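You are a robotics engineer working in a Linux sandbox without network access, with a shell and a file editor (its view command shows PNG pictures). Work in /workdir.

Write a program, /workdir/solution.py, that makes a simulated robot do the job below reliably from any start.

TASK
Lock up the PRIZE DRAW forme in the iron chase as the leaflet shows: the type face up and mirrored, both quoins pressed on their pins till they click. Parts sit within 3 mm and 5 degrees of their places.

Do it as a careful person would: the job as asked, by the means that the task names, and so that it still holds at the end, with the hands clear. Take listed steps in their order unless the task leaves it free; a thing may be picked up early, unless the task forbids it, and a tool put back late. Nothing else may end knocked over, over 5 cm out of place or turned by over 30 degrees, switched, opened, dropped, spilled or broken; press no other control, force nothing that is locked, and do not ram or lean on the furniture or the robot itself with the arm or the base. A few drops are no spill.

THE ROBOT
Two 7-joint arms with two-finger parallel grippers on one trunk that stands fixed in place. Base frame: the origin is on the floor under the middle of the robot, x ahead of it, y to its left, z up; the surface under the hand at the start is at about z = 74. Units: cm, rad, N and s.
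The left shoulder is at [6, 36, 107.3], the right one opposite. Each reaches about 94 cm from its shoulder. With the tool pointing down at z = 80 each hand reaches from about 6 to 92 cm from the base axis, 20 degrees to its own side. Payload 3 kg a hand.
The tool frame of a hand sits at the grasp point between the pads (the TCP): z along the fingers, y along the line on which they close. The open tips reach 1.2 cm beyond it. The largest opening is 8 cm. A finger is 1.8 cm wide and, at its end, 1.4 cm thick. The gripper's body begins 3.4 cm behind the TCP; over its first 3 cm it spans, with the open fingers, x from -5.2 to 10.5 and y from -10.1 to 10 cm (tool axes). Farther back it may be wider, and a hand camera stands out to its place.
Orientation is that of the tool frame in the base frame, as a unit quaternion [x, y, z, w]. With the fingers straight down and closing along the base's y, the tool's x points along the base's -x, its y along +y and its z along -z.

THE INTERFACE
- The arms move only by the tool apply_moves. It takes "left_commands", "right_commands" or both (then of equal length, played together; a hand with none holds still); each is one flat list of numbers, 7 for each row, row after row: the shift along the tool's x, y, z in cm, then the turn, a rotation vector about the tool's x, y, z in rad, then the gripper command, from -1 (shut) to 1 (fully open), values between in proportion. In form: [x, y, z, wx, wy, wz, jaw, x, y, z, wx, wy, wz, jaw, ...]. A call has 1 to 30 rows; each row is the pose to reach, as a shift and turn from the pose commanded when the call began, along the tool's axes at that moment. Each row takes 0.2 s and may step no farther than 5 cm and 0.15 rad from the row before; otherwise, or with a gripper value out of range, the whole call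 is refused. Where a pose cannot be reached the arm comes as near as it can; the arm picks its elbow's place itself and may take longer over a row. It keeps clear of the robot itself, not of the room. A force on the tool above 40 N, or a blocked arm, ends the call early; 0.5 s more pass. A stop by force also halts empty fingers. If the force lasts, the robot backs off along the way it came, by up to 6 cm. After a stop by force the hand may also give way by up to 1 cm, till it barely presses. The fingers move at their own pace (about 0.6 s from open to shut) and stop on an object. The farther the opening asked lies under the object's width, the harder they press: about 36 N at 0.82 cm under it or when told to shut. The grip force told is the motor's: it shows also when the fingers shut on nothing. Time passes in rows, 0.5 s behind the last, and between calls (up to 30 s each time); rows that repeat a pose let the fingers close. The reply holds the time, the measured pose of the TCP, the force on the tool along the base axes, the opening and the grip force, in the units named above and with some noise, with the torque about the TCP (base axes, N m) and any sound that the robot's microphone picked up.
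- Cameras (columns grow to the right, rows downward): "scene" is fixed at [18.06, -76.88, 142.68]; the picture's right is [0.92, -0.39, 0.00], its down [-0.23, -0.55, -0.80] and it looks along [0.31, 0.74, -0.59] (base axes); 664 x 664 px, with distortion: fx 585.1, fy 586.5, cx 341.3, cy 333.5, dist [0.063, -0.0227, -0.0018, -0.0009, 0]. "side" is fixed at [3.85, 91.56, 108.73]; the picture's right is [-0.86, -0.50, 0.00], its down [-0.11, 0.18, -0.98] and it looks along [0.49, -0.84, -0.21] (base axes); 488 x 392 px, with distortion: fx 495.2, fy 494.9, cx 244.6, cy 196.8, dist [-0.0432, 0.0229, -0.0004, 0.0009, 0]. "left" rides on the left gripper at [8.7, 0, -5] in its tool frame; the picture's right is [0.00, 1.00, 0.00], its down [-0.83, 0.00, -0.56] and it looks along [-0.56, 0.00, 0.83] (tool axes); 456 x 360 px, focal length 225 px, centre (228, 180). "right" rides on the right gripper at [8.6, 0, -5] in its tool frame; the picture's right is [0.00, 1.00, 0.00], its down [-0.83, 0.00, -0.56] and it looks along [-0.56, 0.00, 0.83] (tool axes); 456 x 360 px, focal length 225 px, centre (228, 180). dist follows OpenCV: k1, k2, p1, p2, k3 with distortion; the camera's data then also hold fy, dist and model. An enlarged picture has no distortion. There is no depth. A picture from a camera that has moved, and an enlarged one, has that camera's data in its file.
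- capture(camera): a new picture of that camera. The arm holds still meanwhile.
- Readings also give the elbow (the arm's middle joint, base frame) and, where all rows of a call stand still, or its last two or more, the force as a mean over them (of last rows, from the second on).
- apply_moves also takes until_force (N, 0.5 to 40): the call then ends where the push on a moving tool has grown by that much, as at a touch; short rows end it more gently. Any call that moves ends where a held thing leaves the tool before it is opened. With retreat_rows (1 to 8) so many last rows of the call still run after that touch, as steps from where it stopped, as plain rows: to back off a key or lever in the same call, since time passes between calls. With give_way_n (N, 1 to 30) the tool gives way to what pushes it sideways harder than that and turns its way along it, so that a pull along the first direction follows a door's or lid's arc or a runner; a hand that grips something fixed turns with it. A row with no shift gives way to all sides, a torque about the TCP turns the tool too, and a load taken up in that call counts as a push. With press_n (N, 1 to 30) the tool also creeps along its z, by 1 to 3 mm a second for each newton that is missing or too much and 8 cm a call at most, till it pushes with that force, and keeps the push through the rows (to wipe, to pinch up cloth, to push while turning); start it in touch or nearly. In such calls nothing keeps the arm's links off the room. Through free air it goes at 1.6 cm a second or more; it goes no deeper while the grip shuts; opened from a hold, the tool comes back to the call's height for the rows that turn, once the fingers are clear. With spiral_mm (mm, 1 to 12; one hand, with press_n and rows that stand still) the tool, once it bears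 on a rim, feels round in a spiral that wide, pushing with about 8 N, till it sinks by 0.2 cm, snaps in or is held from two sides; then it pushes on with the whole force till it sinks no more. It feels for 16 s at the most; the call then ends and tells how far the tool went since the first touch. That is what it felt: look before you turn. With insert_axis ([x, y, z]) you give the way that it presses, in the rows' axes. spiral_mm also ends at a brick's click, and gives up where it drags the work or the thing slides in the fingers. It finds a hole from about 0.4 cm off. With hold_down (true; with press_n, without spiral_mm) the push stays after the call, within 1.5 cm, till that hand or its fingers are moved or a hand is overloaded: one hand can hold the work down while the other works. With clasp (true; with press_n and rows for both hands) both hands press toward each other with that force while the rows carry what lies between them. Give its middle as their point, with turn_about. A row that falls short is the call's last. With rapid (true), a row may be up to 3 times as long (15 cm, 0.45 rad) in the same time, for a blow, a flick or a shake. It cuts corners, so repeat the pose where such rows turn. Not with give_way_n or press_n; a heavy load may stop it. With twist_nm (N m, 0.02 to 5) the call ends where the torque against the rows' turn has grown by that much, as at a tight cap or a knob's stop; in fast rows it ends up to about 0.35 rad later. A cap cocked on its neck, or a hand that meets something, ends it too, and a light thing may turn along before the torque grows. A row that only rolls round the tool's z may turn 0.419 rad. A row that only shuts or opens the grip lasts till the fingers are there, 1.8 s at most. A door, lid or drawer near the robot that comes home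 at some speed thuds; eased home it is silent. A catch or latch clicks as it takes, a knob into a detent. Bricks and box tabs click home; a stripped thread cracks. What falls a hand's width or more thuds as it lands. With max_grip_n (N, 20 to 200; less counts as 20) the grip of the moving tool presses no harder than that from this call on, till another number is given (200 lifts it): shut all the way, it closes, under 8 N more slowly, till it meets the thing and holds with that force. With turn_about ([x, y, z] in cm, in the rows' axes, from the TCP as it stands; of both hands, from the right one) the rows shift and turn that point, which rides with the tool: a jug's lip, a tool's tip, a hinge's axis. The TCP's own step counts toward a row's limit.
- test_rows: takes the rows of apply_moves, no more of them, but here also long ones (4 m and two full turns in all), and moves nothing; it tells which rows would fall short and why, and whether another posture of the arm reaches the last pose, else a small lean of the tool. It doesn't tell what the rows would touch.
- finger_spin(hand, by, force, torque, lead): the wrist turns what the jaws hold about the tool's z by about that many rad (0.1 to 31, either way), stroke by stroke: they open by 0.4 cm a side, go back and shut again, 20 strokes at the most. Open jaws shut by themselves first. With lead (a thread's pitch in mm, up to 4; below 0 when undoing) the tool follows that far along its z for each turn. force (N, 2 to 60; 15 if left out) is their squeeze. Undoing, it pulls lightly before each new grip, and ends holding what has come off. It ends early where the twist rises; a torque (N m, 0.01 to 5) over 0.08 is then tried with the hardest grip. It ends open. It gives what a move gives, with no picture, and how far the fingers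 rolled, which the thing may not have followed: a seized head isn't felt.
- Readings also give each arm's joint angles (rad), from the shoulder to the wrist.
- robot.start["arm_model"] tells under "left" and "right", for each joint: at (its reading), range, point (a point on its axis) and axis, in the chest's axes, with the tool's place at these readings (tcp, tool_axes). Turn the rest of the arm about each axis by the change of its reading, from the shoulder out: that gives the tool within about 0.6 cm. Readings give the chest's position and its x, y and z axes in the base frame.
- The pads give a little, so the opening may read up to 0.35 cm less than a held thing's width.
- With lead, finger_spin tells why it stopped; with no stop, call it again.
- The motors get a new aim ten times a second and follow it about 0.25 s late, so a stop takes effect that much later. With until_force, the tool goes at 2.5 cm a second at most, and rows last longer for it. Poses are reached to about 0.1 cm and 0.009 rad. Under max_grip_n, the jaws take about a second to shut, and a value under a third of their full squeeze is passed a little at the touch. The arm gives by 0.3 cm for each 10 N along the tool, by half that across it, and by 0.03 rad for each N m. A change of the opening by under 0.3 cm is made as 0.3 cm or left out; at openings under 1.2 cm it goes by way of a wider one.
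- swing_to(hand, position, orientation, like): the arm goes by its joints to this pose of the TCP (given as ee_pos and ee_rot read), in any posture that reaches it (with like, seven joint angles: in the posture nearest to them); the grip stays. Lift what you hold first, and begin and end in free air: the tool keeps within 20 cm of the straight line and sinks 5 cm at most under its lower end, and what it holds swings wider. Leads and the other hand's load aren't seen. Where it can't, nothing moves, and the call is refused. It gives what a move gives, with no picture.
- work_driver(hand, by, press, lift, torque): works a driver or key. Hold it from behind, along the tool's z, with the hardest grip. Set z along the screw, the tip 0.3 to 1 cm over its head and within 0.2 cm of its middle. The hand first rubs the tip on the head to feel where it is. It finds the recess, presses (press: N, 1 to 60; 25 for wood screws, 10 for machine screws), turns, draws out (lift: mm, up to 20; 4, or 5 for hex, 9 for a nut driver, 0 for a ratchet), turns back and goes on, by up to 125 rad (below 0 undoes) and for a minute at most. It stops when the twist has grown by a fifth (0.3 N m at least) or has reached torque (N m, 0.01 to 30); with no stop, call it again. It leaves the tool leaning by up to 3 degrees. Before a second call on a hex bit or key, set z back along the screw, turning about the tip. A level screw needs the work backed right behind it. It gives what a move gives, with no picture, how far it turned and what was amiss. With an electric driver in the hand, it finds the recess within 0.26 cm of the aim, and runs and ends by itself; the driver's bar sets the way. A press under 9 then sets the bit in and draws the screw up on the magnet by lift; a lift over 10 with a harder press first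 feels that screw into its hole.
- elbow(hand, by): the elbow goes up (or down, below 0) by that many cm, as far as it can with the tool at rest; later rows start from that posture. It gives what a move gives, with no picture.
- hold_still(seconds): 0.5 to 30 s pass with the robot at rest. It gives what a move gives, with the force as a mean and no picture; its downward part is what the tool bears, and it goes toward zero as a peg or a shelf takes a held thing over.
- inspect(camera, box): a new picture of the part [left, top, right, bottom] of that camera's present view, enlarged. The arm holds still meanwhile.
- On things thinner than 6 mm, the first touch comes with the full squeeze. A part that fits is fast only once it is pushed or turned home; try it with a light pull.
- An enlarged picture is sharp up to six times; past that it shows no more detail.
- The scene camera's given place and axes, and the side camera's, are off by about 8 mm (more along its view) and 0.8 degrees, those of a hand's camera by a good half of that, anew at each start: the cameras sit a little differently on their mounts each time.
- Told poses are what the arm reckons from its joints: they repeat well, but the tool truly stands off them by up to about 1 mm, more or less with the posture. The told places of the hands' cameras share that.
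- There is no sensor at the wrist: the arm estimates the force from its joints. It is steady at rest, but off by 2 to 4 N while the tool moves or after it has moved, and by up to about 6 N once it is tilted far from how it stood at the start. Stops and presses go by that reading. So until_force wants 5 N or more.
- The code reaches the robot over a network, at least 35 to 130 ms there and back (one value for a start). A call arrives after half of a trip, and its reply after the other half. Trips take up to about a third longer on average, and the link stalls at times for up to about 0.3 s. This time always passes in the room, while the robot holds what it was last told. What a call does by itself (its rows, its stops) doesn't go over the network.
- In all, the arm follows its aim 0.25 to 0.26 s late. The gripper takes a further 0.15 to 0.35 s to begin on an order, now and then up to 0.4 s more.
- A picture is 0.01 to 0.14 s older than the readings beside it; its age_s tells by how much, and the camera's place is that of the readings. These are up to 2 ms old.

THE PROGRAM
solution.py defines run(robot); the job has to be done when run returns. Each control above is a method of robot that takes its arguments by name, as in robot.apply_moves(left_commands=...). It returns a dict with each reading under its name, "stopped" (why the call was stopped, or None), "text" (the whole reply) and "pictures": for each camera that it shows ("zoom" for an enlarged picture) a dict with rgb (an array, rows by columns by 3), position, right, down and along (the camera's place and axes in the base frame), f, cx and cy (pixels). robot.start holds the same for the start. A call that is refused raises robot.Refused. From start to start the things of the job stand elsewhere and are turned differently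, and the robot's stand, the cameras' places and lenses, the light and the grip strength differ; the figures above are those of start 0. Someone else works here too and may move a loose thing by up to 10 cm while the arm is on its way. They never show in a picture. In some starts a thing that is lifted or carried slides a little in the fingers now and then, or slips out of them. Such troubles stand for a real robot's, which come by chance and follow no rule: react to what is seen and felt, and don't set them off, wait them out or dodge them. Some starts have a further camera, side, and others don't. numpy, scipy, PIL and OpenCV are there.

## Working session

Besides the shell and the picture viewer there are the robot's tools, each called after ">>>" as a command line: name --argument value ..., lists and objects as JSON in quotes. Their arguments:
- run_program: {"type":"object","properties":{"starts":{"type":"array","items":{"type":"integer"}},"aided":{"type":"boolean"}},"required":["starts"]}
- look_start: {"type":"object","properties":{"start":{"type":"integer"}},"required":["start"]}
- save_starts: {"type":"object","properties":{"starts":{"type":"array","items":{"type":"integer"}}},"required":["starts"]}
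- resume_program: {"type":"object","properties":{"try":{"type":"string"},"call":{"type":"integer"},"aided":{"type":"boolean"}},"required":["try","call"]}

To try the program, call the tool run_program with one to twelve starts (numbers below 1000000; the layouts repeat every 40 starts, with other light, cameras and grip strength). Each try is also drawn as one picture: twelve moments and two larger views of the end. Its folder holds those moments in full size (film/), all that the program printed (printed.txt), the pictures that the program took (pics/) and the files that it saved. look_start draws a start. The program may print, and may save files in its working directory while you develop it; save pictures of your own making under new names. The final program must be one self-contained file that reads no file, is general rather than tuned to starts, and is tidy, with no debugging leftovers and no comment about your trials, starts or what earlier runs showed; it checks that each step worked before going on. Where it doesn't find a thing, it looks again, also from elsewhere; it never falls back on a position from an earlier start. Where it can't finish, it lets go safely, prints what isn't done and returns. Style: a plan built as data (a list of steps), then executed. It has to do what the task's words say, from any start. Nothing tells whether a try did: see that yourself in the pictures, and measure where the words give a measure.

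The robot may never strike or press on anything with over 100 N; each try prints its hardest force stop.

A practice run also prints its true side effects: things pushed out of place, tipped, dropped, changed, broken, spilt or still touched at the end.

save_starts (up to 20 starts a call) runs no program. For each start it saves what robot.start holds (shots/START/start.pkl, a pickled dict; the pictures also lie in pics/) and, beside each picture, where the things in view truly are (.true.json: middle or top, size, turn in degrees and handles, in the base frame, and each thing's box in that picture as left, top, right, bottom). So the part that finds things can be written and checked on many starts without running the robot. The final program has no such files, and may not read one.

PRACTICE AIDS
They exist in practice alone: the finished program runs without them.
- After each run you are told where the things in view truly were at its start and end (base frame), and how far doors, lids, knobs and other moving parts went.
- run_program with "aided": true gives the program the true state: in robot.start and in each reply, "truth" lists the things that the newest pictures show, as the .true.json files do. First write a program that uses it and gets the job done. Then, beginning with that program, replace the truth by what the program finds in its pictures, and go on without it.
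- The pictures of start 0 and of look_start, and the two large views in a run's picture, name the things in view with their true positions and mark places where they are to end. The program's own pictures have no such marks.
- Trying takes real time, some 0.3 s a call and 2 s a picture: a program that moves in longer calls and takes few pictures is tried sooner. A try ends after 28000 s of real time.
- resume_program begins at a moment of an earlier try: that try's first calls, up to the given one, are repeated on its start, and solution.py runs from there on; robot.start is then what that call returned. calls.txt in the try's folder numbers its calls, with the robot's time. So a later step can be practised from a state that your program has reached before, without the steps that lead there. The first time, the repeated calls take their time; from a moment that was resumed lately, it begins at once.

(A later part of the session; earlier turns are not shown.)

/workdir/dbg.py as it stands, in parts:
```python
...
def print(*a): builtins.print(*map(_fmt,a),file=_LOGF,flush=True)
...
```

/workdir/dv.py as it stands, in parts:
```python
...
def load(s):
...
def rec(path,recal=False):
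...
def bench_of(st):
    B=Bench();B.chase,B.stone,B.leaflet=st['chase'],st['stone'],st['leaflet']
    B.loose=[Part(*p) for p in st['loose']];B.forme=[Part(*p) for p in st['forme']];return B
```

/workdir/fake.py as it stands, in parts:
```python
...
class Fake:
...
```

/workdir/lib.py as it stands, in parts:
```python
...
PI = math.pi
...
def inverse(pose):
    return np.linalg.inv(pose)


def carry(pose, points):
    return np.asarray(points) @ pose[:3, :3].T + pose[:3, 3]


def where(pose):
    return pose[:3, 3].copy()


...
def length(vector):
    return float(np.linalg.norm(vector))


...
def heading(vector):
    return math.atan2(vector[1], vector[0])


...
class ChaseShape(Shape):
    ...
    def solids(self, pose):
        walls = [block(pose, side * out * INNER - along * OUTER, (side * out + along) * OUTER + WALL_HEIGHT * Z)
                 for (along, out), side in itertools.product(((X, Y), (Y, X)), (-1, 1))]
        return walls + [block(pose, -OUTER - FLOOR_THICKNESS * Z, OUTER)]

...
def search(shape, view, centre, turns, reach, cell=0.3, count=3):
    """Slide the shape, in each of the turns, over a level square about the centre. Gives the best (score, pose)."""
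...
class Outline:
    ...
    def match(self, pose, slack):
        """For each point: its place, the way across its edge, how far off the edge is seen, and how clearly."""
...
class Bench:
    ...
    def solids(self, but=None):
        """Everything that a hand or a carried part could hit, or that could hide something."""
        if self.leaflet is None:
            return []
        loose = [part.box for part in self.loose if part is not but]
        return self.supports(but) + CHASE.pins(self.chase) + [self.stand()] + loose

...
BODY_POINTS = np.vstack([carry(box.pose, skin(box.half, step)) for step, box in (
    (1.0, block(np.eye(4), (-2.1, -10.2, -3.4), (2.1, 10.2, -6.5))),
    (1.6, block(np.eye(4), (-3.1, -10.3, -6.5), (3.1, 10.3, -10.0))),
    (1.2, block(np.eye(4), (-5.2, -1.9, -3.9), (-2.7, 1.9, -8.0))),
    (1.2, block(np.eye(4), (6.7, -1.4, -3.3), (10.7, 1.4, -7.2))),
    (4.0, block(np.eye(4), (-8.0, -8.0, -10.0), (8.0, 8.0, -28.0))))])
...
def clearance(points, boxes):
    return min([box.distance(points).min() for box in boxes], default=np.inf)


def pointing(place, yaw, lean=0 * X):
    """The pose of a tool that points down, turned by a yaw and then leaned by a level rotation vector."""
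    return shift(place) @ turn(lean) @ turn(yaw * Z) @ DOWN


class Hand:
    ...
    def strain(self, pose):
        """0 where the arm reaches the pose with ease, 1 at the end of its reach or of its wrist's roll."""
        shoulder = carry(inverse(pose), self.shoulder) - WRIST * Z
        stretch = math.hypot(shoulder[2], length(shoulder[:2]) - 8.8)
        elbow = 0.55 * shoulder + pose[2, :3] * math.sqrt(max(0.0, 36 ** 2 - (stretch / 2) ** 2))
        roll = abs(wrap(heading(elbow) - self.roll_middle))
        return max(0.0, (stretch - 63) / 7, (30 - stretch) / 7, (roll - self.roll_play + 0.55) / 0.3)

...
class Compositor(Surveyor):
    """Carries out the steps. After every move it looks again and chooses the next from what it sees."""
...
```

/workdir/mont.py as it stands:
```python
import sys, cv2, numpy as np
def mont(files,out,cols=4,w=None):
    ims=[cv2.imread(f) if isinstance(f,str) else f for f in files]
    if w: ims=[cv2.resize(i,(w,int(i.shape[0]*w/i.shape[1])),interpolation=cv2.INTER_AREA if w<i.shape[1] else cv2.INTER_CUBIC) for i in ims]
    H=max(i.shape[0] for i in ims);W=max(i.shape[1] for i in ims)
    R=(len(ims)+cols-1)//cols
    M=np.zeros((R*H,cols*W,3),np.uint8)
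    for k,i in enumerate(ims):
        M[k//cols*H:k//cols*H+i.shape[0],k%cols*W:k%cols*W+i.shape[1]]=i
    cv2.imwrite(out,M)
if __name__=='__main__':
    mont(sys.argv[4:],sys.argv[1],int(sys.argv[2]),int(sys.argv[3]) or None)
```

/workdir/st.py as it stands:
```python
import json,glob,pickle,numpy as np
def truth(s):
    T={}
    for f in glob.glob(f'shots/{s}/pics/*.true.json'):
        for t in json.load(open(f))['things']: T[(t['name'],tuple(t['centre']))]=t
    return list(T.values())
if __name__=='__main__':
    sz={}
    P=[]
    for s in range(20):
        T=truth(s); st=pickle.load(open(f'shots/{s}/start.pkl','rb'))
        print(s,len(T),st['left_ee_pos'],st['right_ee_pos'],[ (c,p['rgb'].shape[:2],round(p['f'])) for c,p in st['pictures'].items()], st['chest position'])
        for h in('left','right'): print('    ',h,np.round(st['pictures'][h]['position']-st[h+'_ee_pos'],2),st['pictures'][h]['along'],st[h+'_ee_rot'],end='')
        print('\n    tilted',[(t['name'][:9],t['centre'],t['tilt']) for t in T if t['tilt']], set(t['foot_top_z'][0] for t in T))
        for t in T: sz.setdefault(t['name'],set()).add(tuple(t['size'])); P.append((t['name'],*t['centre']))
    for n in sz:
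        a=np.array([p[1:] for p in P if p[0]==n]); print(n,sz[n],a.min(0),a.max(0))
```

View /workdir/runs/015_start0/film.png

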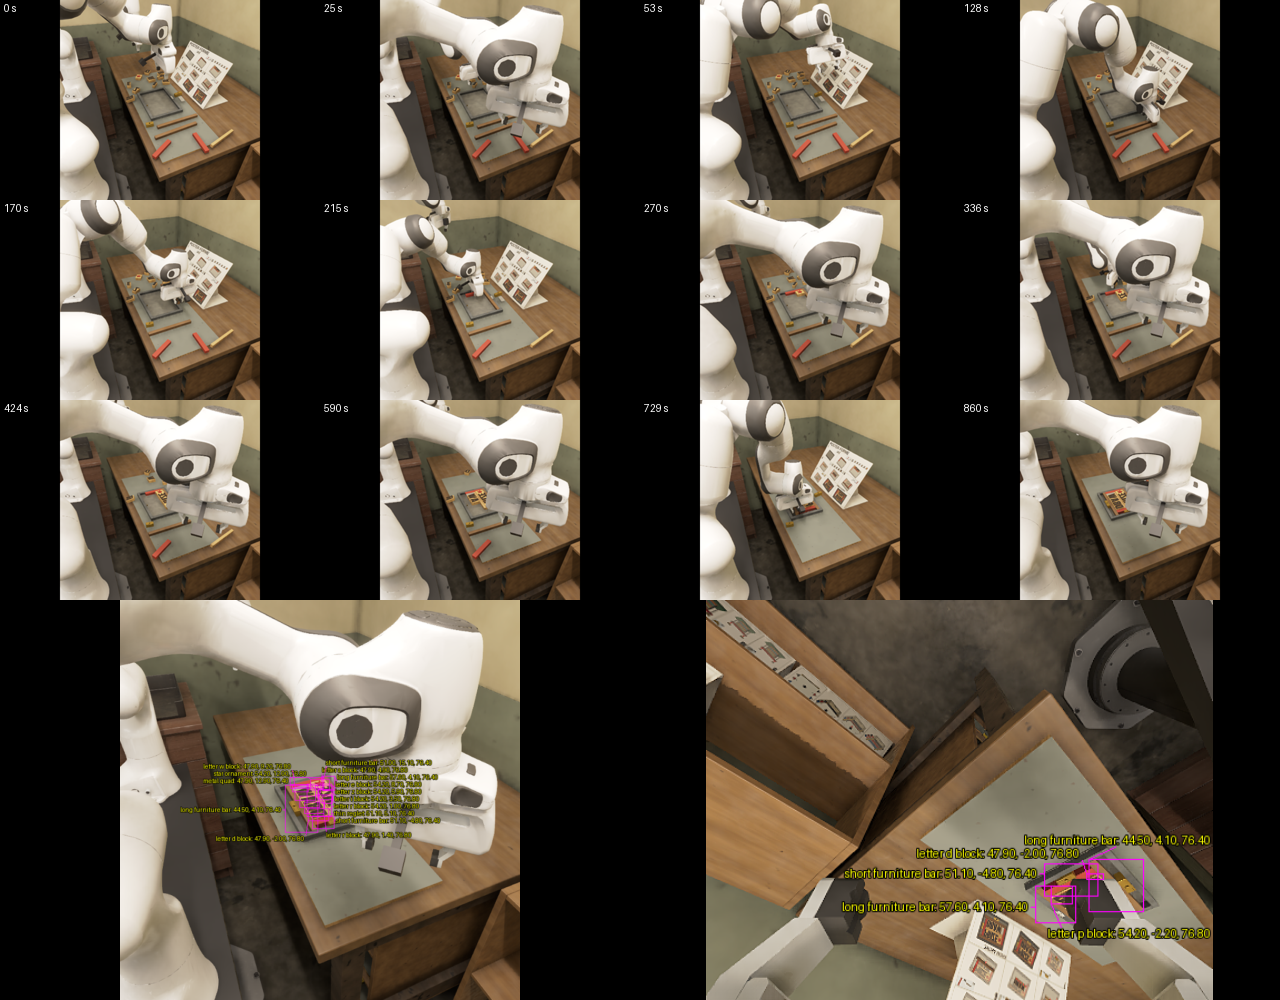

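```bash
cd /workdir && cp -r src src_v4 && cat lg.py; python lg.py 015_start0 16 17 6000
```

```text
"lg.py run_start [first step [last step]] : log without repeats"
import sys,re,glob
for f in sorted(glob.glob(f'runs/{sys.argv[1]}/log.txt')):
    a=int(sys.argv[2]) if len(sys.argv)>2 else -1;b=int(sys.argv[3]) if len(sys.argv)>3 else 99
    cur=-1;seen={};out=f+' '
    for l in open(f):
        m=re.match(r'(\d+) [a-zA-Z ]+ t ',l)
        if m: cur=int(m.group(1));seen={}
        seen[l]=seen.get(l,0)+1
        if a<=cur<=b and seen[l]<3: out+=('\n' if m else ' | ')+l.strip()
    print(out[:int(sys.argv[4]) if len(sys.argv)>4 else 12000])
runs/015_start0/log.txt 
16 long quoin t 740.5 pic 104 | grasp right [-1.74 0 1.53] lean 0 open 3.5 | hover 0.98 [-0.11 0.13 -0.01] 0 | rival 0.809 | width -0.06 | in hand 0.93 0.93 [-0.03 0 -0.01] [-0.02] | chase 0.75 [-0.01 -0.06 0.04] -0.0011 | landing [0 0 0.34] | chase 0.77 [0.02 0.01 0] -0.0029 | seen 0.92 0 | lag [0.06 -0.03] | touch [-0.03 -7.44 3.49] time: 774.3 | left_ee_pos: [42.21, 47.76, 107.54] | left_ee_rot: [0.389, 0.921, 0.001, -0.003] | left_ft_force: [-1.3, -1.2, -0.4] | left_wrist_torque: [0.16, -0.2, -0.05] | left_width: 8.01 | left_gripper_force: 0.1 | left_joint angles: [0.494, -0.695, -0.717, 2.548, -0.473, 1.201, -0.71] | left_elbow: [-5.01, 48.1, 135.61] | right_ee_pos: [42.64, 4.18, 79.07] | right_ee_rot: [-0.706, 0.708, 0.001, 0.0] | right_ft_force: [-0.4, -1.0, 0.9] | right_wrist_torque: [0.13, -0.17, 0.03] | right_width: 0.0 | right_gripper_force: 25.2 | right_joint angles: [0.443, 0.529, 0.351, 2.21, -0.393, 0.461, -0.464] | right_elbow: [25.19, -23.67, 130.67] | right joints allow a turn about the tool's z of: [3.491, -3.665] | chest position: [-0.02, -0.02, 107.3] | chest axes: [[1.0, 0.0, 0.0], [0.0,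 1.0, 0.0], [0.0, 0.0, 1.0]] | stopped in row 12 (right hand): the force on the tool changed by as much as was asked; the commanded pose now lies on the row's line, as far along as the tool got | press [-0.01 -7.48 3.34] time: 777.4 | left_ee_pos: [42.21, 47.76, 107.55] | left_ee_rot: [0.389, 0.921, 0.001, -0.003] | left_ft_force: [-0.6, -0.2, 0.0] | left_wrist_torque: [0.14, -0.14, -0.1] | left_width: 8.01 | left_gripper_force: 0.1 | left_joint angles: [0.494, -0.695, -0.717, 2.548, -0.473, 1.201, -0.71] | left_elbow: [-5.01, 48.1, 135.61] | right_ee_pos: [42.6, 4.16, 78.92] | right_ee_rot: [-0.706, 0.708, 0.001, 0.0] | right_ft_force: [-0.1, -0.9, 1.0] | right_wrist_torque: [-0.12, -0.08, 0.0] | right_width: 0.0 | right_gripper_force: 25.1 | right_joint angles: [0.443, 0.531, 0.351, 2.21, -0.394, 0.461, -0.463] | right_elbow: [25.31, -23.69, 130.6] | right joints allow a turn about the tool's z of: [3.491, -3.665] | chest position: [-0.03, -0.02, 107.3] | chest axes: [[1.0, 0.0, 0.0001], [0.0, 1.0, 0.0], [-0.0001, 0.0, 1.0]] | heard: snap | stopped in row 13 (right hand): the force on the tool changed by as much as was asked; the commanded pose now lies on the row's line, as far along as the tool got [stopped text time left_ee_pos left_ee_rot left_ft_force left_wrist_torque left_width left_gripper_force left_joint angles left_elbow right_ee_pos right_ee_rot right_ft_force right_wrist_torque right_width right_gripper_force right_joint angles right_elbow right joints allow a turn about the tool's z of chest position chest axes heard stopped in row 13 (right hand) pictures] | chase 0.82 [0.01 -0.05 -0.03] -0.0008 | seen 0.93 0 | lag [0.06 -0.01] | touch [-0.06 -7.54 3.35] time: 785.2 | left_ee_pos: [42.21, 47.77, 107.54] | left_ft_force: [1.1, -0.3, -1.0] | left_wrist_torque: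 [0.15, 0.03, -0.11] | left_gripper_force: 0.0 | left_joint angles: [0.492, -0.693, -0.716, 2.548, -0.473, 1.201, -0.71] | right_ee_pos: [42.56, 4.17, 78.93] | right_ee_rot: [-0.706, 0.708, 0.002, -0.001] | right_ft_force: [0.1, -0.4, 2.2] | right_wrist_torque: [-0.04, -0.12, 0.0] | right_gripper_force: 28.0 | right_joint angles: [0.443, 0.531, 0.353, 2.211, -0.394, 0.461, -0.461] | right_elbow: [25.3, -23.7, 130.7] | chest position: [-0.02, -0.02, 107.3] | chest axes: [[1.0, 0.0, 0.0], [0.0, 1.0, 0.0], [0.0, 0.0, 1.0]] | stopped in row 12 (right hand): the force on the tool changed by as much as was asked; the commanded pose now lies on the row's line, as far along as the tool got | press [-0.06 -7.51 3.35] time: 788.2 | left_ee_pos: [42.21, 47.76, 107.55] | left_ft_force: [1.7, -0.6, -0.3] | left_wrist_torque: [0.17, 0.08, -0.11] | left_gripper_force: 0.0 | left_joint angles: [0.492, -0.693, -0.716, 2.548, -0.473, 1.201, -0.71] | right_ee_pos: [42.59, 4.17, 78.93] | right_ee_rot: [-0.706, 0.708, 0.002, -0.001] | right_ft_force: [0.9, 0.7, -2.0] | right_wrist_torque: [-0.15, -0.08, 0.13] | right_gripper_force: 28.0 | right_joint angles: [0.442, 0.531, 0.353, 2.21, -0.394, 0.461, -0.461] | right_elbow: [25.3, -23.71, 130.62] | stopped in row 12 (right hand): the force on the tool changed by as much as was asked; the commanded pose now lies on the row's line, as far along as the tool got [stopped text time left_ee_pos left_ee_rot left_ft_force left_wrist_torque left_width left_gripper_force left_joint angles left_elbow right_ee_pos right_ee_rot right_ft_force right_wrist_torque right_width right_gripper_force right_joint angles right_elbow right joints allow a turn about the tool's z of chest position chest axes stopped in row 12 (right hand) pictures] | chase 0.85 [-0.02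 0.06 -0.01] -0 | seen 0.93 0 | lag [0.07 -0.01] | chase 0.74 [-0.02 0 -0.04] 0.0028 | chase 0.84 [0.05 -0.09 -0.03] -0.003 | audit 0.358
17 short quoin t 794.2 pic 111 | grasp right [0 0 1.53] lean 0 open 3.5 | hover 0.98 [0.07 -0.07 0] 0 | rival 0.831 | width -0.06 | in hand 0.94 0.94 [-0.11 -0.01 0.03] [-0.04] | chase 0.77 [0.06 0.09 -0.03] -0.0016 | landing [0 0 0.35] | chase 0.73 [-0.03 -0.03 -0.02] 0.0007 | seen 0.31 0 | lag [0.03 -0.07] | touch [11.01 0.88 3.46] time: 832.3 | left_ee_pos: [42.21, 47.76, 107.54] | left_ee_rot: [0.389, 0.921, 0.001, -0.003] | left_ft_force: [0.8, -1.0, 0.1] | left_wrist_torque: [0.25, -0.02, -0.16] | left_width: 8.01 | left_gripper_force: 0.0 | left_joint angles: [0.49, -0.693, -0.716, 2.548, -0.473, 1.199, -0.712] | left_elbow: [-5.0, 48.0, 135.6] | right_ee_pos: [50.95, -6.92, 79.04] | right_ee_rot: [1.0, 0.002, -0.001, 0.0] | right_ft_force: [-0.8, -1.8, -1.1] | right_wrist_torque: [0.08, -0.2, -0.01] | right_width: 0.0 | right_gripper_force: 25.8 | right_joint angles: [-0.028, 0.567, 0.546, 2.22, -0.616, 0.503, -2.143] | right_elbow: [29.1, -32.3, 130.11] | right joints allow a turn about the tool's z of: [5.411, -1.745] | chest position: [-0.02, -0.02, 107.3] | chest axes: [[1.0, 
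```

```bash
cd /workdir && cat > hs.py <<'E'
import pickle,sys,glob,re
for f in sorted(glob.glob(f'runs/{sys.argv[1]}*/R.pkl')):
    R=pickle.load(open(f,'rb'));o=[]
    for l in R['log']:
        m=re.search(r'heard: (.*)',l['text'])
        if m: o.append(f"{l['tag']}@{l['time']:.0f}:{m.group(1)}")
    print(f[5:-6],' '.join(o))
E
python hs.py 015; python lg.py 015_start13 -1 17 3500;  python lg.py 015_start15 -1 17 3500
```

```text
015_start0 16@777:snap 17@835:snap
015_start13 
015_start15 
015_start2 16@1040:snap 17@1104:snap
015_start4 16@710:snap 17@771:snap
015_start6 16@860:snap 17@964:snap
runs/015_start13/log.txt  | scores 0.538 0.917 | recognise [51.02 -14.41 76.3] short quoin 0.747 True 2.02e-07 | recognise [68.35 43.83 76.06] Z 0.676 True 0.371
0 long bar t 147.4 pic 41 | grasp right [9.55 0 0.79] lean 0 open 3.39 | hover 0.94 [0.08 -0.21 0.01] 0 | rival 0.881 | width -0.06 | in hand 0.93 0.93 [-0.1 0 -0.03] [-0.01] | chase 0.8 [0.04 0.02 0.01] -0.0012 | landing [-0.16 -1.8 0.18] | chase 0.85 [0 -0.07 -0.06] 0.0039 | seen 0.89 0 | lag [1.98 0.06] | push [0 1 0] right 0 [7.91 3.1 1.6] -0 | chase 0.82 [0.07 -0.01 -0.04] 0.0007 | seen 0.1 0 | long bar: the long bar is not where it was put | recognise [71.62 4.11 76.43] long bar 0.743 True 1.15e-06 | lag [1.93 0.02] | push [0 1 0] right 0 [7.91 4.29 1.6] -0 | chase 0.56 [0.01 0.04 -0.03] 0.0043 | seen 0.04 0 | long bar: the long bar is not where it was put | recognise [71.66 4.02 76.44] long bar 0.864 True 2.38e-06 | lag [1.84 0.16] | push [0 1 0] right 0 [7.91 4.36 1.6] -0 | chase 0.82 [-0.08 0.11 0] -0.0023 | seen 0.06 0.09 | recognise [71.74 4.11 76.43] long bar 0.877 True 1.29e-06 | chase 0.89 [0.04 -0.15 -0.02] 0.0018 | chase 0.82 [0.08 0.03 -0.01] -0.0063 | audit 0 | lag [1.93 0.11] | push [0 1 0] right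 0 [7.91 4.37 1.6] -0 | seen 0.04 0 | recognise [71.76 4.21 76.43] long bar 0.848 True 7.98e-07 | lag [1.89 0.05] | push [0 1 0] right 0 [7.91 4.44 1.6] -0 | recognise [71.77 4.28 76.43] long bar 0.774 True 5.37e-08 | lag [1.87 0.06] | push [0 1 0] right 0 [7.91 4.49 1.6] -0 | recognise [71.82 4.23 76.42] long bar 0.81 True 5.52e-07 | chase 0.89 [-0.06 0.07 0] 0.0111 | chase 0.83 [0.14 -0.02 0.02] -0.0007 | audit 0 | lag [1.83 0.2] | push [0 1 0] right 0 [7.91 4.33 1.6] -0 | chase 0.56 [-0.06 0.06 0] 0.0063 | recognise [71.93 4.25 76.43] long bar 0.724 True 4.78e-07 | lag [1.7 0.21] | push [0 1 0] right 0 [7.91 4.44 1.6] -0 | chase 0.6 [0.12 -0.12 -0.07] -0.0013 | seen 0.04 0.07 | recognise [71.91 4.13 76.44] long bar 0.884 True 6.12e-07 | lag [1.8 0.07] | push [0 1 0] right 0 [7.91 4.37 1.6] -0 | chase 0.57 [0.06 0.12 0] 0.0051 | seen 0.05 0.08 | recognise [72.22 4.15 76.43] long bar 0.898 True 6.06e-07 | chase 0.9 [0.1 -0.19 -0.03] 0.0012 | chase 0.83 [0.02 0.07 0.02] -0.0021 | lag [1.8 0.1] | push [0 1 0] right 0 [7.91 4.41 1.6] -0 | chase 0.67 [-0.07 0.05 -0.06] 0.0101 | recognise [72.15 4.15 76.44] long bar 0.863 True 5.06e-07 | lag [1.6 0.16] | push [0 1 0] right 0 [7.91 4.49 1.6] -0 | chase 0.68 [0.09 -0.1 0.01] -0.006 | recognise [72.18 4.35 76.43] long bar 0.821 True 4.87e-07 | lag [1.75 0.03] | Giving up: the long bar does not go into its place. | Not in place: long bar, short bar, star, E, Z, I, R, P, reglet, quad, W, A, R, D, short bar, long bar, long quoin, short quoin.
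runs/015_start15/log.txt  | scores 0.51 0.669 | recognise [57.2 21.31 76.19] I 0.578 True 6.84e-07 | recognise [57.22 10.21 76.07] long quoin 0.608 True 8.45e-07
0 long bar t 144.8 pic 40 | grasp left [-9.55 0 0.79] lean 0 open 3.39 | hover 0.95 [0.19 0.07 0.02] 0 | rival 0.915 | width -0.04 | in hand 0.87 0.87 [-0.13 -0.02 0.01] [0] | chase 0.75 [-0.03 -0.08 0.01] 0.0026 | long bar: the long bar cannot go in as it is held | lay left [71.2 -9.05 76.01] 5.67e-06 0.00384 | in hand 0.98 0.98 [0.05 -0.01 -0.03] [0] | seen 0.79 0 | grasp left [-9.55 0 0.79] lean 0 open 3.39 | hover 0.95 [0.03 -0.02 0] 0 | rival 0.852 | width -0.04 | in hand 0.87 0.87 [-0.16 -0.02 0.01] [0] | chase 0.76 [0 0 0.02] -0 | long bar: the long bar cannot go in as it is held | lay left [71.2 -9.05 76.01] 5.67e-06 0.00171 | in hand 0.97 0.97 [0.06 -0.01 -0.03] [0] | seen 0.84 0 | hover 0.93 [0.04 -0.03 0] 0 | rival 0.861 | in hand 0.9 0.9 [-0.19 -0.03 0] [0.01] | chase 0.78 [0.01 0.07 0.02] -0.0003 | lay left [71.2 -9.05 76.01] 5.67e-06 0.00842 | in hand 0.97 0.97 [0.01 -0.01 -0.05] [-0.01] | seen 0.88 0 | chase 0.92 [0.03 0.23 0.07] -0.0005 | chase 0.81 [-0.04 -0.01 0.07] 0.002 | audit 0 | hover 0.94 [0.12 -0.03 -0.01] 0 | rival 0.808 | in hand 0.92 0.92 [-0.22 -0.03 0.01] [-0.01] | chase 0.76 [0.02 -0.18 0.02] -0.001 | lay left [71.2 -9.05 76.01] 5.67e-06 0.0107 | in hand 0.98 0.98 [0.06 -0.01 -0.02] [0] | seen 0.84 0 | hover 0.94 [0.01 0.02 0] 0 | rival 0.838 | in hand 0.91 0.91 [-0.16 -0.03 0] [0] | chase 0.77 [0 0.09 0.02] -0.0009 | lay left [71.2 -9.05 76.01] 5.67e-06 0.0047 | in hand 0.98 0.98 [0.01 -0.01 -0.02] [0] | seen 0.85 0 | chase 0.92 [0 0.2 0.05] -0.0004 | chase 0.82 [-0.05 -0.02 0.06] 0.0017 | audit 0 | hover 0.93 [0.09 0.01 0] 0 | rival 0.848 | in hand 0.86 0.86 [-0.21 -0.02 -0.01] [0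] | chase 0.77 [0.04 -0.15 0.04] -0.0011 | lay left [71.2 -9.05 76.01] 5.67e-06 0.000852 | in hand 0.98 0.98 [0.06 -0.01 -0.03] [0] | seen 0.81 0 | hover 0.94 [0.02 -0.01 0] 0 | rival 0.849 | in hand 0.9 0.9 [-0.22 -0.03 0] [0] | chase 0.77 [-0.02 0.13 0.02] -0.0001 | lay left [71.2 -9.05 76.01] 5.67e-06 0.00101 | in hand 0.99 0.99 [0.03 -0.01 -0.03] [0] | seen 0.83 0 | chase 0.93 [0.03 0.21 0.06] -0.0008 | chase 0.81 [-0.05 -0.01 0.06] 0.0026 | hover 0.93 [0.06 0.03 0] 0 | rival 0.848 | in hand 0.9 0.9 [-0.16 -0.02 0] [0] | chase 0.76 [0.08 -0.17 0.04] -0.0011 | lay left [71.2 -9.05 76.01] 5.67e-06 0.0015 | in hand 0.97 0.97 [0.03 -0.01 -0.02] [0] | seen 0.76 0 | hover 0.93 [0.02 0 0] 0 | rival 0.87 | in hand 0.91 0.91 [-0.13 -0.02 0] [0] | chase 0.77 [-0.05 0.09 0.03] -0.0006 | lay left [71.2 -9.05 76.01] 5.67e-06 0.00038 | in hand 0.97 0.97 [0.03 -0.01 -0.02] [0] | seen 0.81 0 | hover 0.94 [0.03 -0.03 0] 0 | rival 0.864 | Giving up: the long bar does not go into its place. | lay left [71.19 -12.05 76.01] 5.67e-06 5.67e-06 | in hand 0.93 0.93 [-0.21 -0.02 0] [0] | Not in place: long bar, short bar, star, E, Z, I, R, P, reglet, quad, W, A, R, D, short bar, long bar, long quoin, short quoin.
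```

```bash
cd /workdir && cat dv.py | head -80; cat t_plan.py; cat fake.py | head -60
```

```text
import os
os.environ['OMP_NUM_THREADS']='1';os.environ['OPENBLAS_NUM_THREADS']='1'
from lib import *
import pickle,time,glob,sys,re
from mont import mont
from st import truth
np.set_printoptions(suppress=True,linewidth=170,precision=3)
def tool_of(r,h): return shift(r[h+'_ee_pos'])@turn(Rotation.from_quat(r[h+'_ee_rot']).as_rotvec())
def cam_of(p): return shift(p['position'])@turn(Rotation.from_matrix(np.array([p['right'],p['down'],p['along']],float).T).as_rotvec())
def views_of(path):
    V=[]
    st=pickle.load(open('shots/%s/start.pkl'%re.search(r'start(\d+)',path).group(1),'rb'))
    rig={h:inverse(cam_of(st['pictures'][h]))@tool_of(st,h) for h in('left','right')}
    for d in pickle.load(open(path,'rb')):
        v=View(d['pic'],cam_of(d['pic'])@rig[d['hand']],d['read'][d['hand']+'_width'],np.eye(4),(0,0.1));v.hand=d['hand'];v.tag=d['tag'];v.rgb=d['pic']['rgb'];V.append(v)
    return V
def draw(v,items,k=2,crop=None):
    im=cv2.resize(v.rgb[...,::-1],None,fx=k,fy=k,interpolation=cv2.INTER_CUBIC)
    for it in items:
        sh,T=it[:2]
        w=sh.edge_weights(carry(inverse(T),v.eye))
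        for u in (v.project(carry(T,sh.edges[w>0,:3]))+.5)*k-.5:
            if abs(u).max()<1e4: cv2.circle(im,tuple(np.rint(u).astype(int)),1,(0,255,0),-1)
        if len(it)>2: cv2.putText(im,it[2],tuple((np.clip(v.project(where(T)),-1e3,1e3)*k).astype(int)),0,.5,(255,255,0),1)
    if crop is not None:
        u=(v.project(crop[0])+.5)*k;r=int(crop[1]/v.pixel_size(crop[0])*k)
        im=cv2.resize(cv2.getRectSubPix(im,(2*r,2*r),tuple(map(float,u))),(330,330),interpolation=cv2.INTER_AREA)
    return im
NAMES={'star ornament':'star','metal quad':'quad','long furniture bar':'long bar','short furniture bar':'short bar','thin reglet':'reglet',**{f'letter {c.lower()} block':c for c in 'PRIZEDAW'}}
S12=[1,3,5,7,9,10,11,12,13,14,15,16]
CH={0:(50,4),1:(50,4),7:(50,4),11:(50,4),3:(55,14),5:(55,4),9:(60,4),16:(60,4),10:(60,14),14:(60,14),12:(65,4),13:(65,4),15:(70,9)}
def true_chase(s): return shift([*CH[s],75.6])@turn(-Z*PI/2)
def load(s):
    C,m=pickle.load(open('cal.pkl','rb'))[s]
    V=views_of(f'runs/009_start{s}/D.pkl' if s else 'runs/005_start0/D.pkl')
    P=carry(C,[(x,y,0) for x in range(-9,10,2) for y in range(-5,6,2)])
    for h in m:
        vs=[v for v in V if v.hand==h]
        if not vs: continue
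        t=np.median(np.vstack([tones(v.sample(v.project(P)[None])[0])[v.shows(P)] for v in vs]),0)[1:]
        for v in vs: v.adjust(m[h],t)
    return C,V
def true_parts(s):
    return [(NAMES[t['name']],shift(t['centre'])@turn(Z*np.radians(t['yaw'])),t['tilt']) for t in truth(s)]
def rec(path,recal=False):
    R=pickle.load(open(glob.glob(f'runs/{path}/R.pkl')[-1],'rb'));V=[]
    for n,d in enumerate(R['rec']):
        v=View(d['pic'],d['tool'],d['opening'],*R['cal'][d['hand']]);v.hand=d['hand'];v.tag=d['tag'];v.rgb=d['pic']['rgb'];v.n=n;v.time=d['time'];v.d=d;V.append(v)
    B=bench_of(R['state'])
    if recal:
        for h in('left','right'):
            pr=[(b,a) for a,b in zip(V,V[1:]) if a.hand==b.hand==h and a.tag=='stock' and length(a.eye-b.eye)<.3 and b.focal>300]
            for v in sum(pr,()): v.adjust(np.eye(4),None)
            m,B.chase,ok=find_mount(*map(list,zip(*pr)),B.chase);print(path,h,len(pr),ok,where(B.chase))
            for v in V:
                if v.hand==h: v.adjust(m,R['cal'][h][1])
    return V,B,R
def bench_of(st):
    B=Bench();B.chase,B.stone,B.leaflet=st['chase'],st['stone'],st['leaflet']
    B.loose=[Part(*p) for p in st['loose']];B.forme=[Part(*p) for p in st['forme']];return B
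"dry planning on true layouts"
from dv import *
from fake import Fake
def one(s):
    B0=pickle.load(open(f'v/B{s}.pkl','rb'));S=Compositor(Fake(s));B=S.bench
    B.chase,B.stone,B.leaflet,B.loose=B0.chase,B0.stone,B0.leaflet,B0.loose;B.stone[2,3]=B.chase[2,3]-.4
    P=S.planner;out=[]
    def pick(g): S.g=g;B.loose.remove(g.part);g.hand.load,g.hand.grip=g.part,g.grip;S.hand=g.hand;out.append(f'{g.hand.name[0]}{lean_of(g.tool):.1f}'.replace('0.0',''))
    def drag(p,st): r=P.touch(p,st);out.append(f'DRAG{st.round(1)}{bool(r)}');p.pose=shift(st)@p.pose
    def put_in(h,st):
        p=h.load;h.load=None;p.pose=B.chase@shift(st.place);B.forme.append(p);S.done[st]=p
    def hand_over(g,st):
        t=S.other(g);t.load,t.grip=g.load,P.handover(Landing(P,g.load,st),g,g.grip)[1][1];g.load=None;S.hand=t;out.append(f'PASS{where(inverse(g.grip)).round(1)}{where(inverse(t.grip)).round(1)}')
    def lay_down(h,spots):
        f=P.laying(h.load,spots,h,h.grip)
        if f: p=h.load;h.load=None;out.append(f'LAY{where(f[1])[:2].round()}{lean_of(f[1]):.1f}/{slope(f[1]@h.grip):.1f}');p.pose=levelled(f[1]@h.grip);B.settle(p);B.loose.append(p)
        return bool(f)
    S.pick,S.drag,S.put_in,S.hand_over,S.lay_down=pick,drag,put_in,hand_over,lay_down;S.hand=S.hands[0]
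    for st in PLAN:
        t=time.time();out.append('|'+st.kind)
        for k in range(7):
            parts=[p for p in B.loose if p.kind==st.kind]
            if st in S.done: break
            if S.hand.load: S.deliver(S.hand,st)
            elif parts: S.fetch(parts,st)
        else: out.append('FAIL');S.hand.load=None;B.forme.append(Part(st.kind,B.chase@shift(st.place)))
        if time.time()-t>8: out.append(f'{time.time()-t:.0f}s')
    return f'{s} '+' '.join(out)
if __name__=='__main__':
    from multiprocessing import Pool
    for r in Pool(2).imap(one,list(map(int,sys.argv[1:])) or S12): print(r,flush=True)
"a stand-in robot that only replays poses, to catch plain errors"
from dv import *
class Fake:
    class Refused(Exception): pass
    def __init__(s,n):
        s.start=pickle.load(open(f'shots/{n}/start.pkl','rb'));s.T={h:tool_of(s.start,h) for h in('left','right')};s.w={'left':8,'right':8};s.t=0
    def apply_moves(s,**k):
        for h in s.T:
            if h+'_commands' in k:
                r=np.array(k[h+'_commands']).reshape(-1,7);assert len(r)<=30
                P=[np.eye(4)]+[shift(x[:3])@turn(x[3:6]) for x in r]
                for a,b in zip(P,P[1:]): assert length(where(a)-where(b))<5 and length(turn_between(a,b))<.15,(a,b)
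                s.T[h]=s.T[h]@P[-1];s.w[h]=4*(r[-1,6]+1);s.t+=.2*len(r)+.6
        r=dict(stopped=None,text='',time=s.t)
        for h in s.T: r.update({h+'_ee_pos':where(s.T[h]),h+'_ee_rot':Rotation.from_matrix(s.T[h][:3,:3]).as_quat(),h+'_width':s.w[h]})
        return r
    def inspect(s,camera,box):
        p=s.start['pictures'][camera];C=s.T[camera]@inverse(tool_of(s.start,camera))@cam_of(p)
        return dict(pictures=dict(zoom=dict(p,position=where(C),right=C[:3,0],down=C[:3,1],along=C[:3,2])))
if __name__=='__main__':
  for c in ((50,4),(70,14),(70,4),(50,14)):
    r=Fake(15);S=Surveyor(r);S.use(S.hands[1]);S.look(np.array([57,6,75.6]),40,40,.2)
    C=S.bench.chase=shift([*c,75.6])@turn(-PI/2*Z)
    for h in S.hands[::-1]:
        S.use(h);print(h.name,[round(heading(-v.tool[:3,0]),1) for v in S.look_round(where(C),15,24,.3,5,[h])],r.t)
    a,b=S.survey(C);print([(v.eye[:2].round().tolist(),round(heading(-v.tool[:3,0]),1)) for v in a],r.t)
```

View /workdir/runs/015_start13/film.png

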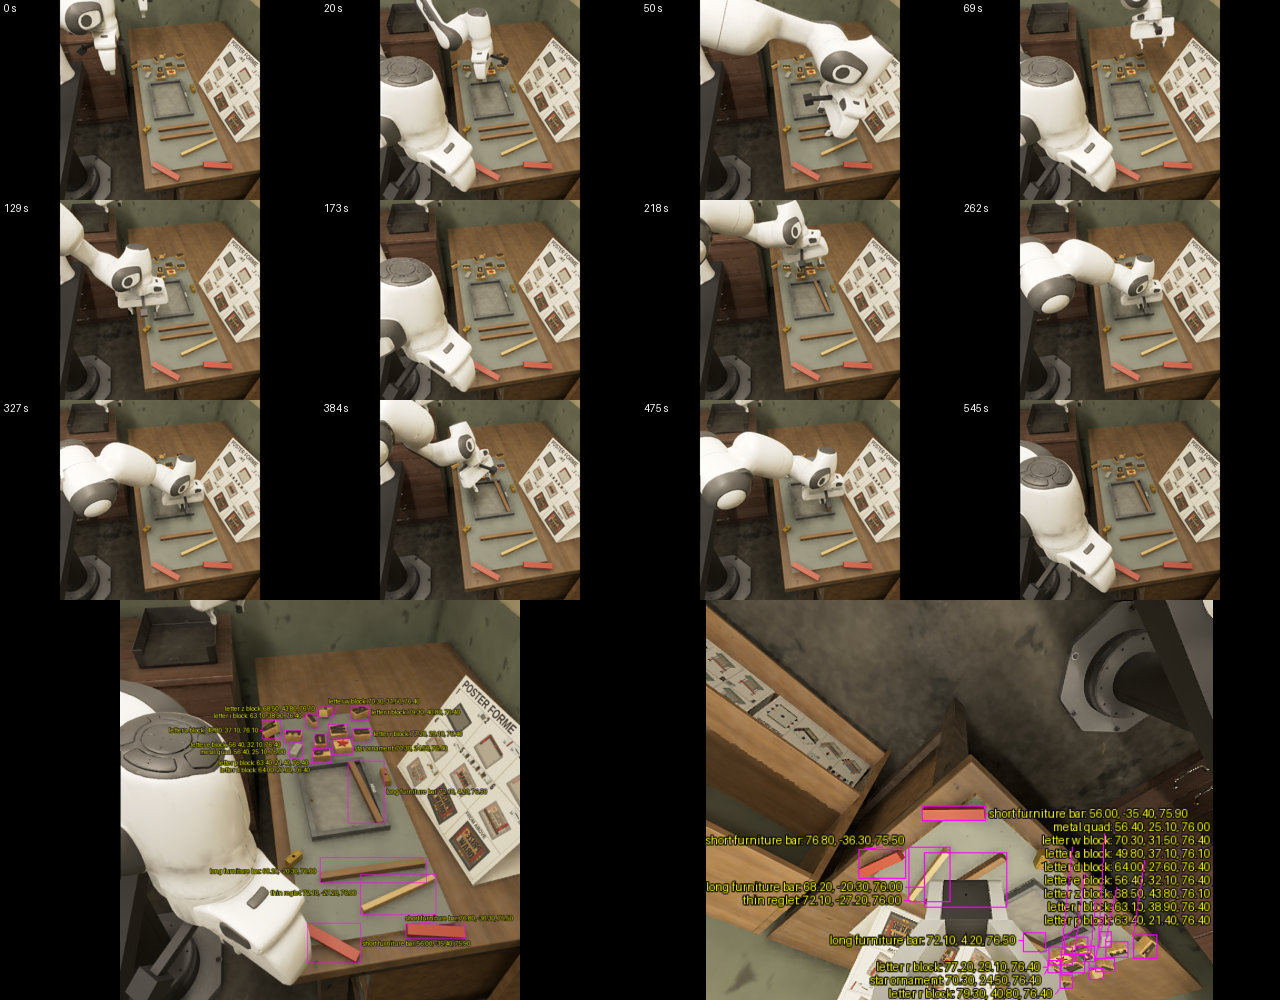

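```bash
cd /workdir && cat > t2.py <<'E'
from dv import *
from fake import Fake
for s in (13,15):
    V,B,R=rec(f'015_start{s}');S=Compositor(Fake(s));B=S.bench=S.planner.bench=bench_of(R['snap']['0'])
    C=inverse(B.chase)
    print(s,where(B.chase),'leaflet',where(C@B.leaflet),heading((C@B.leaflet)[:3,0]),[ (p.kind,where(C@p.pose).round(1)) for p in B.loose if length(where(C@p.pose))<20])
    for h in S.hands:
        for x in (-8,-4,0,4,8):
            o=[]
            for q in range(4):
                t=B.chase@pointing([x,5.5,1.6],q*PI/2)
                o.append((round(h.strain(t),2),round(clearance(carry(t,BODY_POINTS),B.solids()),1)))
            print(h.name,x,o)
E
python t2.py | sed 's/np.float64//g'
```

```text
13 [65.058  4.049 75.646] leaflet [ 9.907 21.893 -1.6  ] 0.11697063948683176 [('long bar', array([19.4,  3.1,  0.4])), ('P', array([-17.3,  -1.8,   0.7])), ('long quoin', array([-5. , 14.1,  0.6]))]
right -8 [((2.29), (3.0)), (1.33, (3.1)), (1.33, (3.3)), (1.33, (3.1))]
right -4 [((2.16), (3.3)), (1.0, (3.5)), (1.0, (3.3)), (1.0, (3.2))]
right 0 [((2.01), (3.3)), (0.69, (3.6)), (0.69, (3.3)), (0.69, (3.4))]
right 4 [((1.86), (3.5)), (0.4, (3.5)), (0.4, (3.4)), (0.4, (3.5))]
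right 8 [((1.7), (3.5)), (0.13, (3.5)), (0.13, (3.5)), (0.13, (3.5))]
left -8 [(0.0, (3.0)), (0.0, (3.1)), ((1.31), (3.3)), (0.0, (3.1))]
left -4 [(0.0, (3.3)), (0.0, (3.5)), ((1.49), (3.3)), (0.0, (3.2))]
left 0 [(0.13, (3.3)), (0.13, (3.6)), ((1.66), (3.3)), (0.13, (3.4))]
left 4 [(0.39, (3.5)), (0.39, (3.5)), ((1.82), (3.4)), (0.39, (3.5))]
left 8 [(0.68, (3.5)), (0.68, (3.5)), ((1.98), (3.5)), (0.68, (3.5))]
15 [70.04   8.893 75.443] leaflet [-2.006 24.056 -1.6  ] 0.2119716950031092 [('quad', array([-13.9,  12.4,   0.4])), ('long bar', array([19.5,  3. ,  0.4])), ('I', array([-12.2, -12.9,   0.8])), ('long quoin', array([ -1.4, -12.9,   0.7]))]
right -8 [((2.31), (3.0)), (2.31, (3.1)), (2.31, (3.5)), (2.31, (3.1))]
right -4 [((2.18), (3.4)), (1.97, (3.5)), (1.97, (3.5)), (1.97, (3.5))]
right 0 [((2.05), (3.5)), (1.66, (3.6)), (1.66, (3.5)), (1.66, (3.6))]
right 4 [((1.91), (3.5)), (1.36, (3.5)), (1.36, (3.4)), (1.36, (3.5))]
right 8 [((1.77), (3.5)), (1.08, (3.5)), (1.08, (3.5)), (1.08, (3.5))]
left -8 [(0.15, (3.0)), (0.15, (3.1)), ((1.05), (3.5)), (0.15, (3.1))]
left -4 [(0.31, (3.4)), (0.31, (3.5)), ((1.22), (3.5)), (0.31, (3.5))]
left 0 [(0.5, (3.5)), (0.5, (3.6)), ((1.39), (3.5)), (0.5, (3.6))]
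left 4 [(0.72, (3.5)), (0.72, (3.5)), ((1.55), (3.4)), (0.72, (3.5))]
left 8 [(0.97, (3.5)), (0.97, (3.5)), ((1.71), (3.5)), (0.97, (3.5))]
```

```bash
cd /workdir && cat > sm.py <<'E'
"sm.py run : one line per try with the moves made"
import sys,re,glob
for f in sorted(glob.glob(f'runs/{sys.argv[1]}*/log.txt')):
    o=[];cur=[];head='stock'
    def flush():
        s=' '.join(cur)
        if not re.fullmatch(r'g[lr]',s): o.append(head+':'+s)
    for l in open(f):
        m=re.match(r'(\d+) ([a-zA-Z ]+) t ([\d.]+)',l)
        w=l.split()
        if m: flush();cur=[];head=f'{m.group(1)}@{float(m.group(3)):.0f}'
        elif l.startswith('   '):
            if w[0]=='grasp': cur.append('g'+w[1][0])
            elif w[0]=='push': cur.append('py' if w[1]=='[0' else 'px')
            elif w[0] in('lay','drag','handover','press','unwind'): cur.append(w[0])
            elif w[0]=='recognise': cur.append('rec('+' '.join(x[:5] for x in w[4:-1])+')')
        elif re.match(r'([A-Z]|star|quad|reglet|\w+ bar|\w+ quoin): |the |Giv|The|Trace|\w+Error',l): cur.append('<'+l.strip().split(': ')[-1].replace('the ','')[:48]+'>')
    flush();print(f[5:-8],' | '.join(o)[:int(sys.argv[2]) if len(sys.argv)>2 else 1200])
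E
python sm.py 015 900; python lg.py 015_start[0246] 0 0 700
```

```text
015_start0 stock:rec(regle 0.75 True) | 0@114:gr <long bar or something next to it was in way> rec(long bar 0.912 True) gr py | 1@196:gr px | 5@326:gl px | 8@416:gr px | 9@457:gl px | 11@539:gl px | 12@580:gr px | 13@624:gl px | 14@666:gr drag | 16@740:gr press press | 17@794:gr press press <The forme is locked up.>
015_start13 stock:rec(short quoin 0.747 True) rec(Z 0.676 True) | 0@147:gr py <long bar is not where it was put> rec(long bar 0.743 True) py <long bar is not where it was put> rec(long bar 0.864 True) py <long bar is not where it was put> rec(long bar 0.877 True) py <long bar is not where it was put> rec(long bar 0.848 True) py <long bar is not where it was put> rec(long bar 0.774 True) py <long bar is not where it was put> rec(long bar 0.81 True) py <long bar is not where it was put> rec(long bar 0.724 True) py <long bar is not where it was put> rec(long bar 0.884 True) py <long bar is not where it was put> rec(long bar 0.898 True) py <long bar is not where it was put> rec(long bar 0.863 True) py <long bar is not where it was put> rec(long bar 0.821 True) py <long bar does not go into its place.>
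015_start15 stock:rec(I 0.578 True) rec(long quoin 0.608 True) | 0@145:gl <long bar cannot go in as it is held> lay gl <long bar cannot go in as it is held> lay gl <long bar cannot go in as it is held> lay gl <long bar cannot go in as it is held> lay gl <long bar cannot go in as it is held> lay gl <long bar cannot go in as it is held> lay gl <long bar cannot go in as it is held> lay gl <long bar cannot go in as it is held> lay gl <long bar cannot go in as it is held> lay gl <long bar does not go into its place.> lay
015_start2 stock:rec(R 0.777 True) | 0@114:gr py | 1@162:gr px py | 3@239:gl px | 5@311:gr px | 8@414:gr px py | 9@468:gl <quad is not square between fingers> rec(quad 0.677 True) gl px | 11@573:gl px | 12@612:gl py | 13@654:gl py px | 14@701:gr py px | 16@798:gl lay gl lay gl lay gl lay gl lay gl lay gl lay gl <held thing left tool; commanded pose is now meas> rec(long quoin 0.908 True) gl press press | 17@1059:gl press press <The forme is locked up.>
015_start4 stock: | 0@69:gr py | 1@141:gr px | 5@271:gl px | 8@354:gr py | 9@397:gl px | 10@438:gl py | 11@474:gl px | 12@511:gl px | 13@554:gl px | 14@602:gr drag | 16@677:gr press press | 17@728:gl press press <The forme is locked up.>
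015_start6 stock:rec(P 0.854 True) rec(short quoin 0.953 True) rec(Z 0.846 True) | 0@159:gr py | 1@205:gl px | 3@286:gl <E came down on something> <E came down on something> <E came down on something> lay gl | 5@387:gl px | 7@451:gl py | 8@499:gr py | 9@544:gl px | 11@617:gl py | 12@657:gl py | 13@698:gl py | 14@742:gr drag | 16@819:gl press press | 17@876:gr <held thing left tool; commanded pose is now meas> rec(short quoin 0.954 True) gr press press <The forme is locked up.>
runs/015_start0/log.txt 
0 long bar t 114.4 pic 37 | grasp right [-4.78 0 0.79] lean 0 open 3.39 | hover 0.91 [0.06 -0.05 0.02] 0 | rival 0.889 | long bar: the long bar or something next to it was in the way | recognise [47.45 -18.27 75.96] long bar 0.912 True 3.97e-07 | grasp right [11.49 0 1.29] lean 0 open 3.39 | hover 0.93 [-0.04 0.12 0] 0 | rival 0.852 | width -0.07 | in hand 0.92 0.92 [-0.23 0 -0.05] [-0.01] | chase 0.83 [-0.05 0.02 0.02] 0.0039 | landing [-0.16 0.16 0.57] | chase 0.6 [0.04 0 0] -0.0016 | seen 0.97 0 | lag [0.19 -0.04] | push [0 1 0] right 0 [-0.09 4.77 1.6] -0 | chase 0.31 [0.04 0 0.01] 0.0027 | seen 0.89 0 | lag [0.1 -0.02] | chase 0.78 [-0.08 -0.06 0] -0.0052 | chas
runs/015_start2/log.txt 
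0 long bar t 114.1 pic 38 | grasp right [-4.78 0 0.79] lean 0 open 3.39 | hover 0.92 [-0.04 0.03 0] 0 | rival 0.866 | width -0.04 | in hand 0.94 0.94 [0.05 0.01 -0.02] [0] | chase 0.84 [-0.01 0 0] -0.0006 | landing [-0.16 -1.8 0.18] | chase 0.9 [0.04 0 0.01] 0.0019 | seen 0.94 0 | lag [1.83 0.05] | push [0 1 0] right 0 [-0.09 3.15 1.6] -0 | chase 0.38 [0.05 0 0.02] 0.0031 | seen 0.88 0 | lag [0.1 0.07] | chase 0.81 [-0.02 -0.03 0.04] -0.0023 | chase 0.83 [0.02 -0.01 0.04] 0.0015 | audit 0.0833
runs/015_start4/log.txt 
0 long bar t 69.3 pic 34 | grasp right [-4.78 0 0.79] lean 0 open 3.39 | hover 0.9 [0.05 0.02 0] 0 | rival 0.848 | width -0.04 | in hand 0.95 0.95 [0.03 0 0] [0] | chase 0.84 [0 -0.05 0.01] 0.0003 | landing [-0.16 -1.8 0.18] | chase 0.88 [0.02 0 0.05] 0.0006 | seen 0.95 0 | lag [2.1 0.07] | push [0 1 0] right 0 [-0.09 3.02 1.6] -0 | chase 0.22 [-0.04 0 0] 0.0008 | seen 0.92 0 | lag [0.03 0.07] | chase 0.78 [0.02 0.02 0.01] -0.0032 | chase 0.76 [-0.04 -0.1 0.03] 0.002 | audit 0.0503
runs/015_start6/log.txt 
0 long bar t 158.8 pic 45 | grasp right [-4.78 0 0.79] lean 0 open 3.39 | hover 0.93 [0.06 -0.03 0.01] 0 | rival 0.838 | width -0.07 | in hand 0.93 0.93 [-0.09 0 0.03] [0.01] | chase 0.73 [-0.02 -0.01 0.05] 0 | landing [-0.16 -1.8 0.18] | chase 0.88 [0.11 -0.04 0.01] 0.0017 | seen 0.94 0 | lag [1.88 0.43] | push [0 1 0] right 0 [0.41 3.26 1.6] -0 | chase 0.61 [-0.01 0.02 0.02] 0.0005 | seen 0.92 0 | lag [0.02 0.2] | chase 0.7 [0.07 -0.01 0.02] 0.0006 | chase 0.27 [0.01 -0.03 0.04] -0.0025 | audit 0.159
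```

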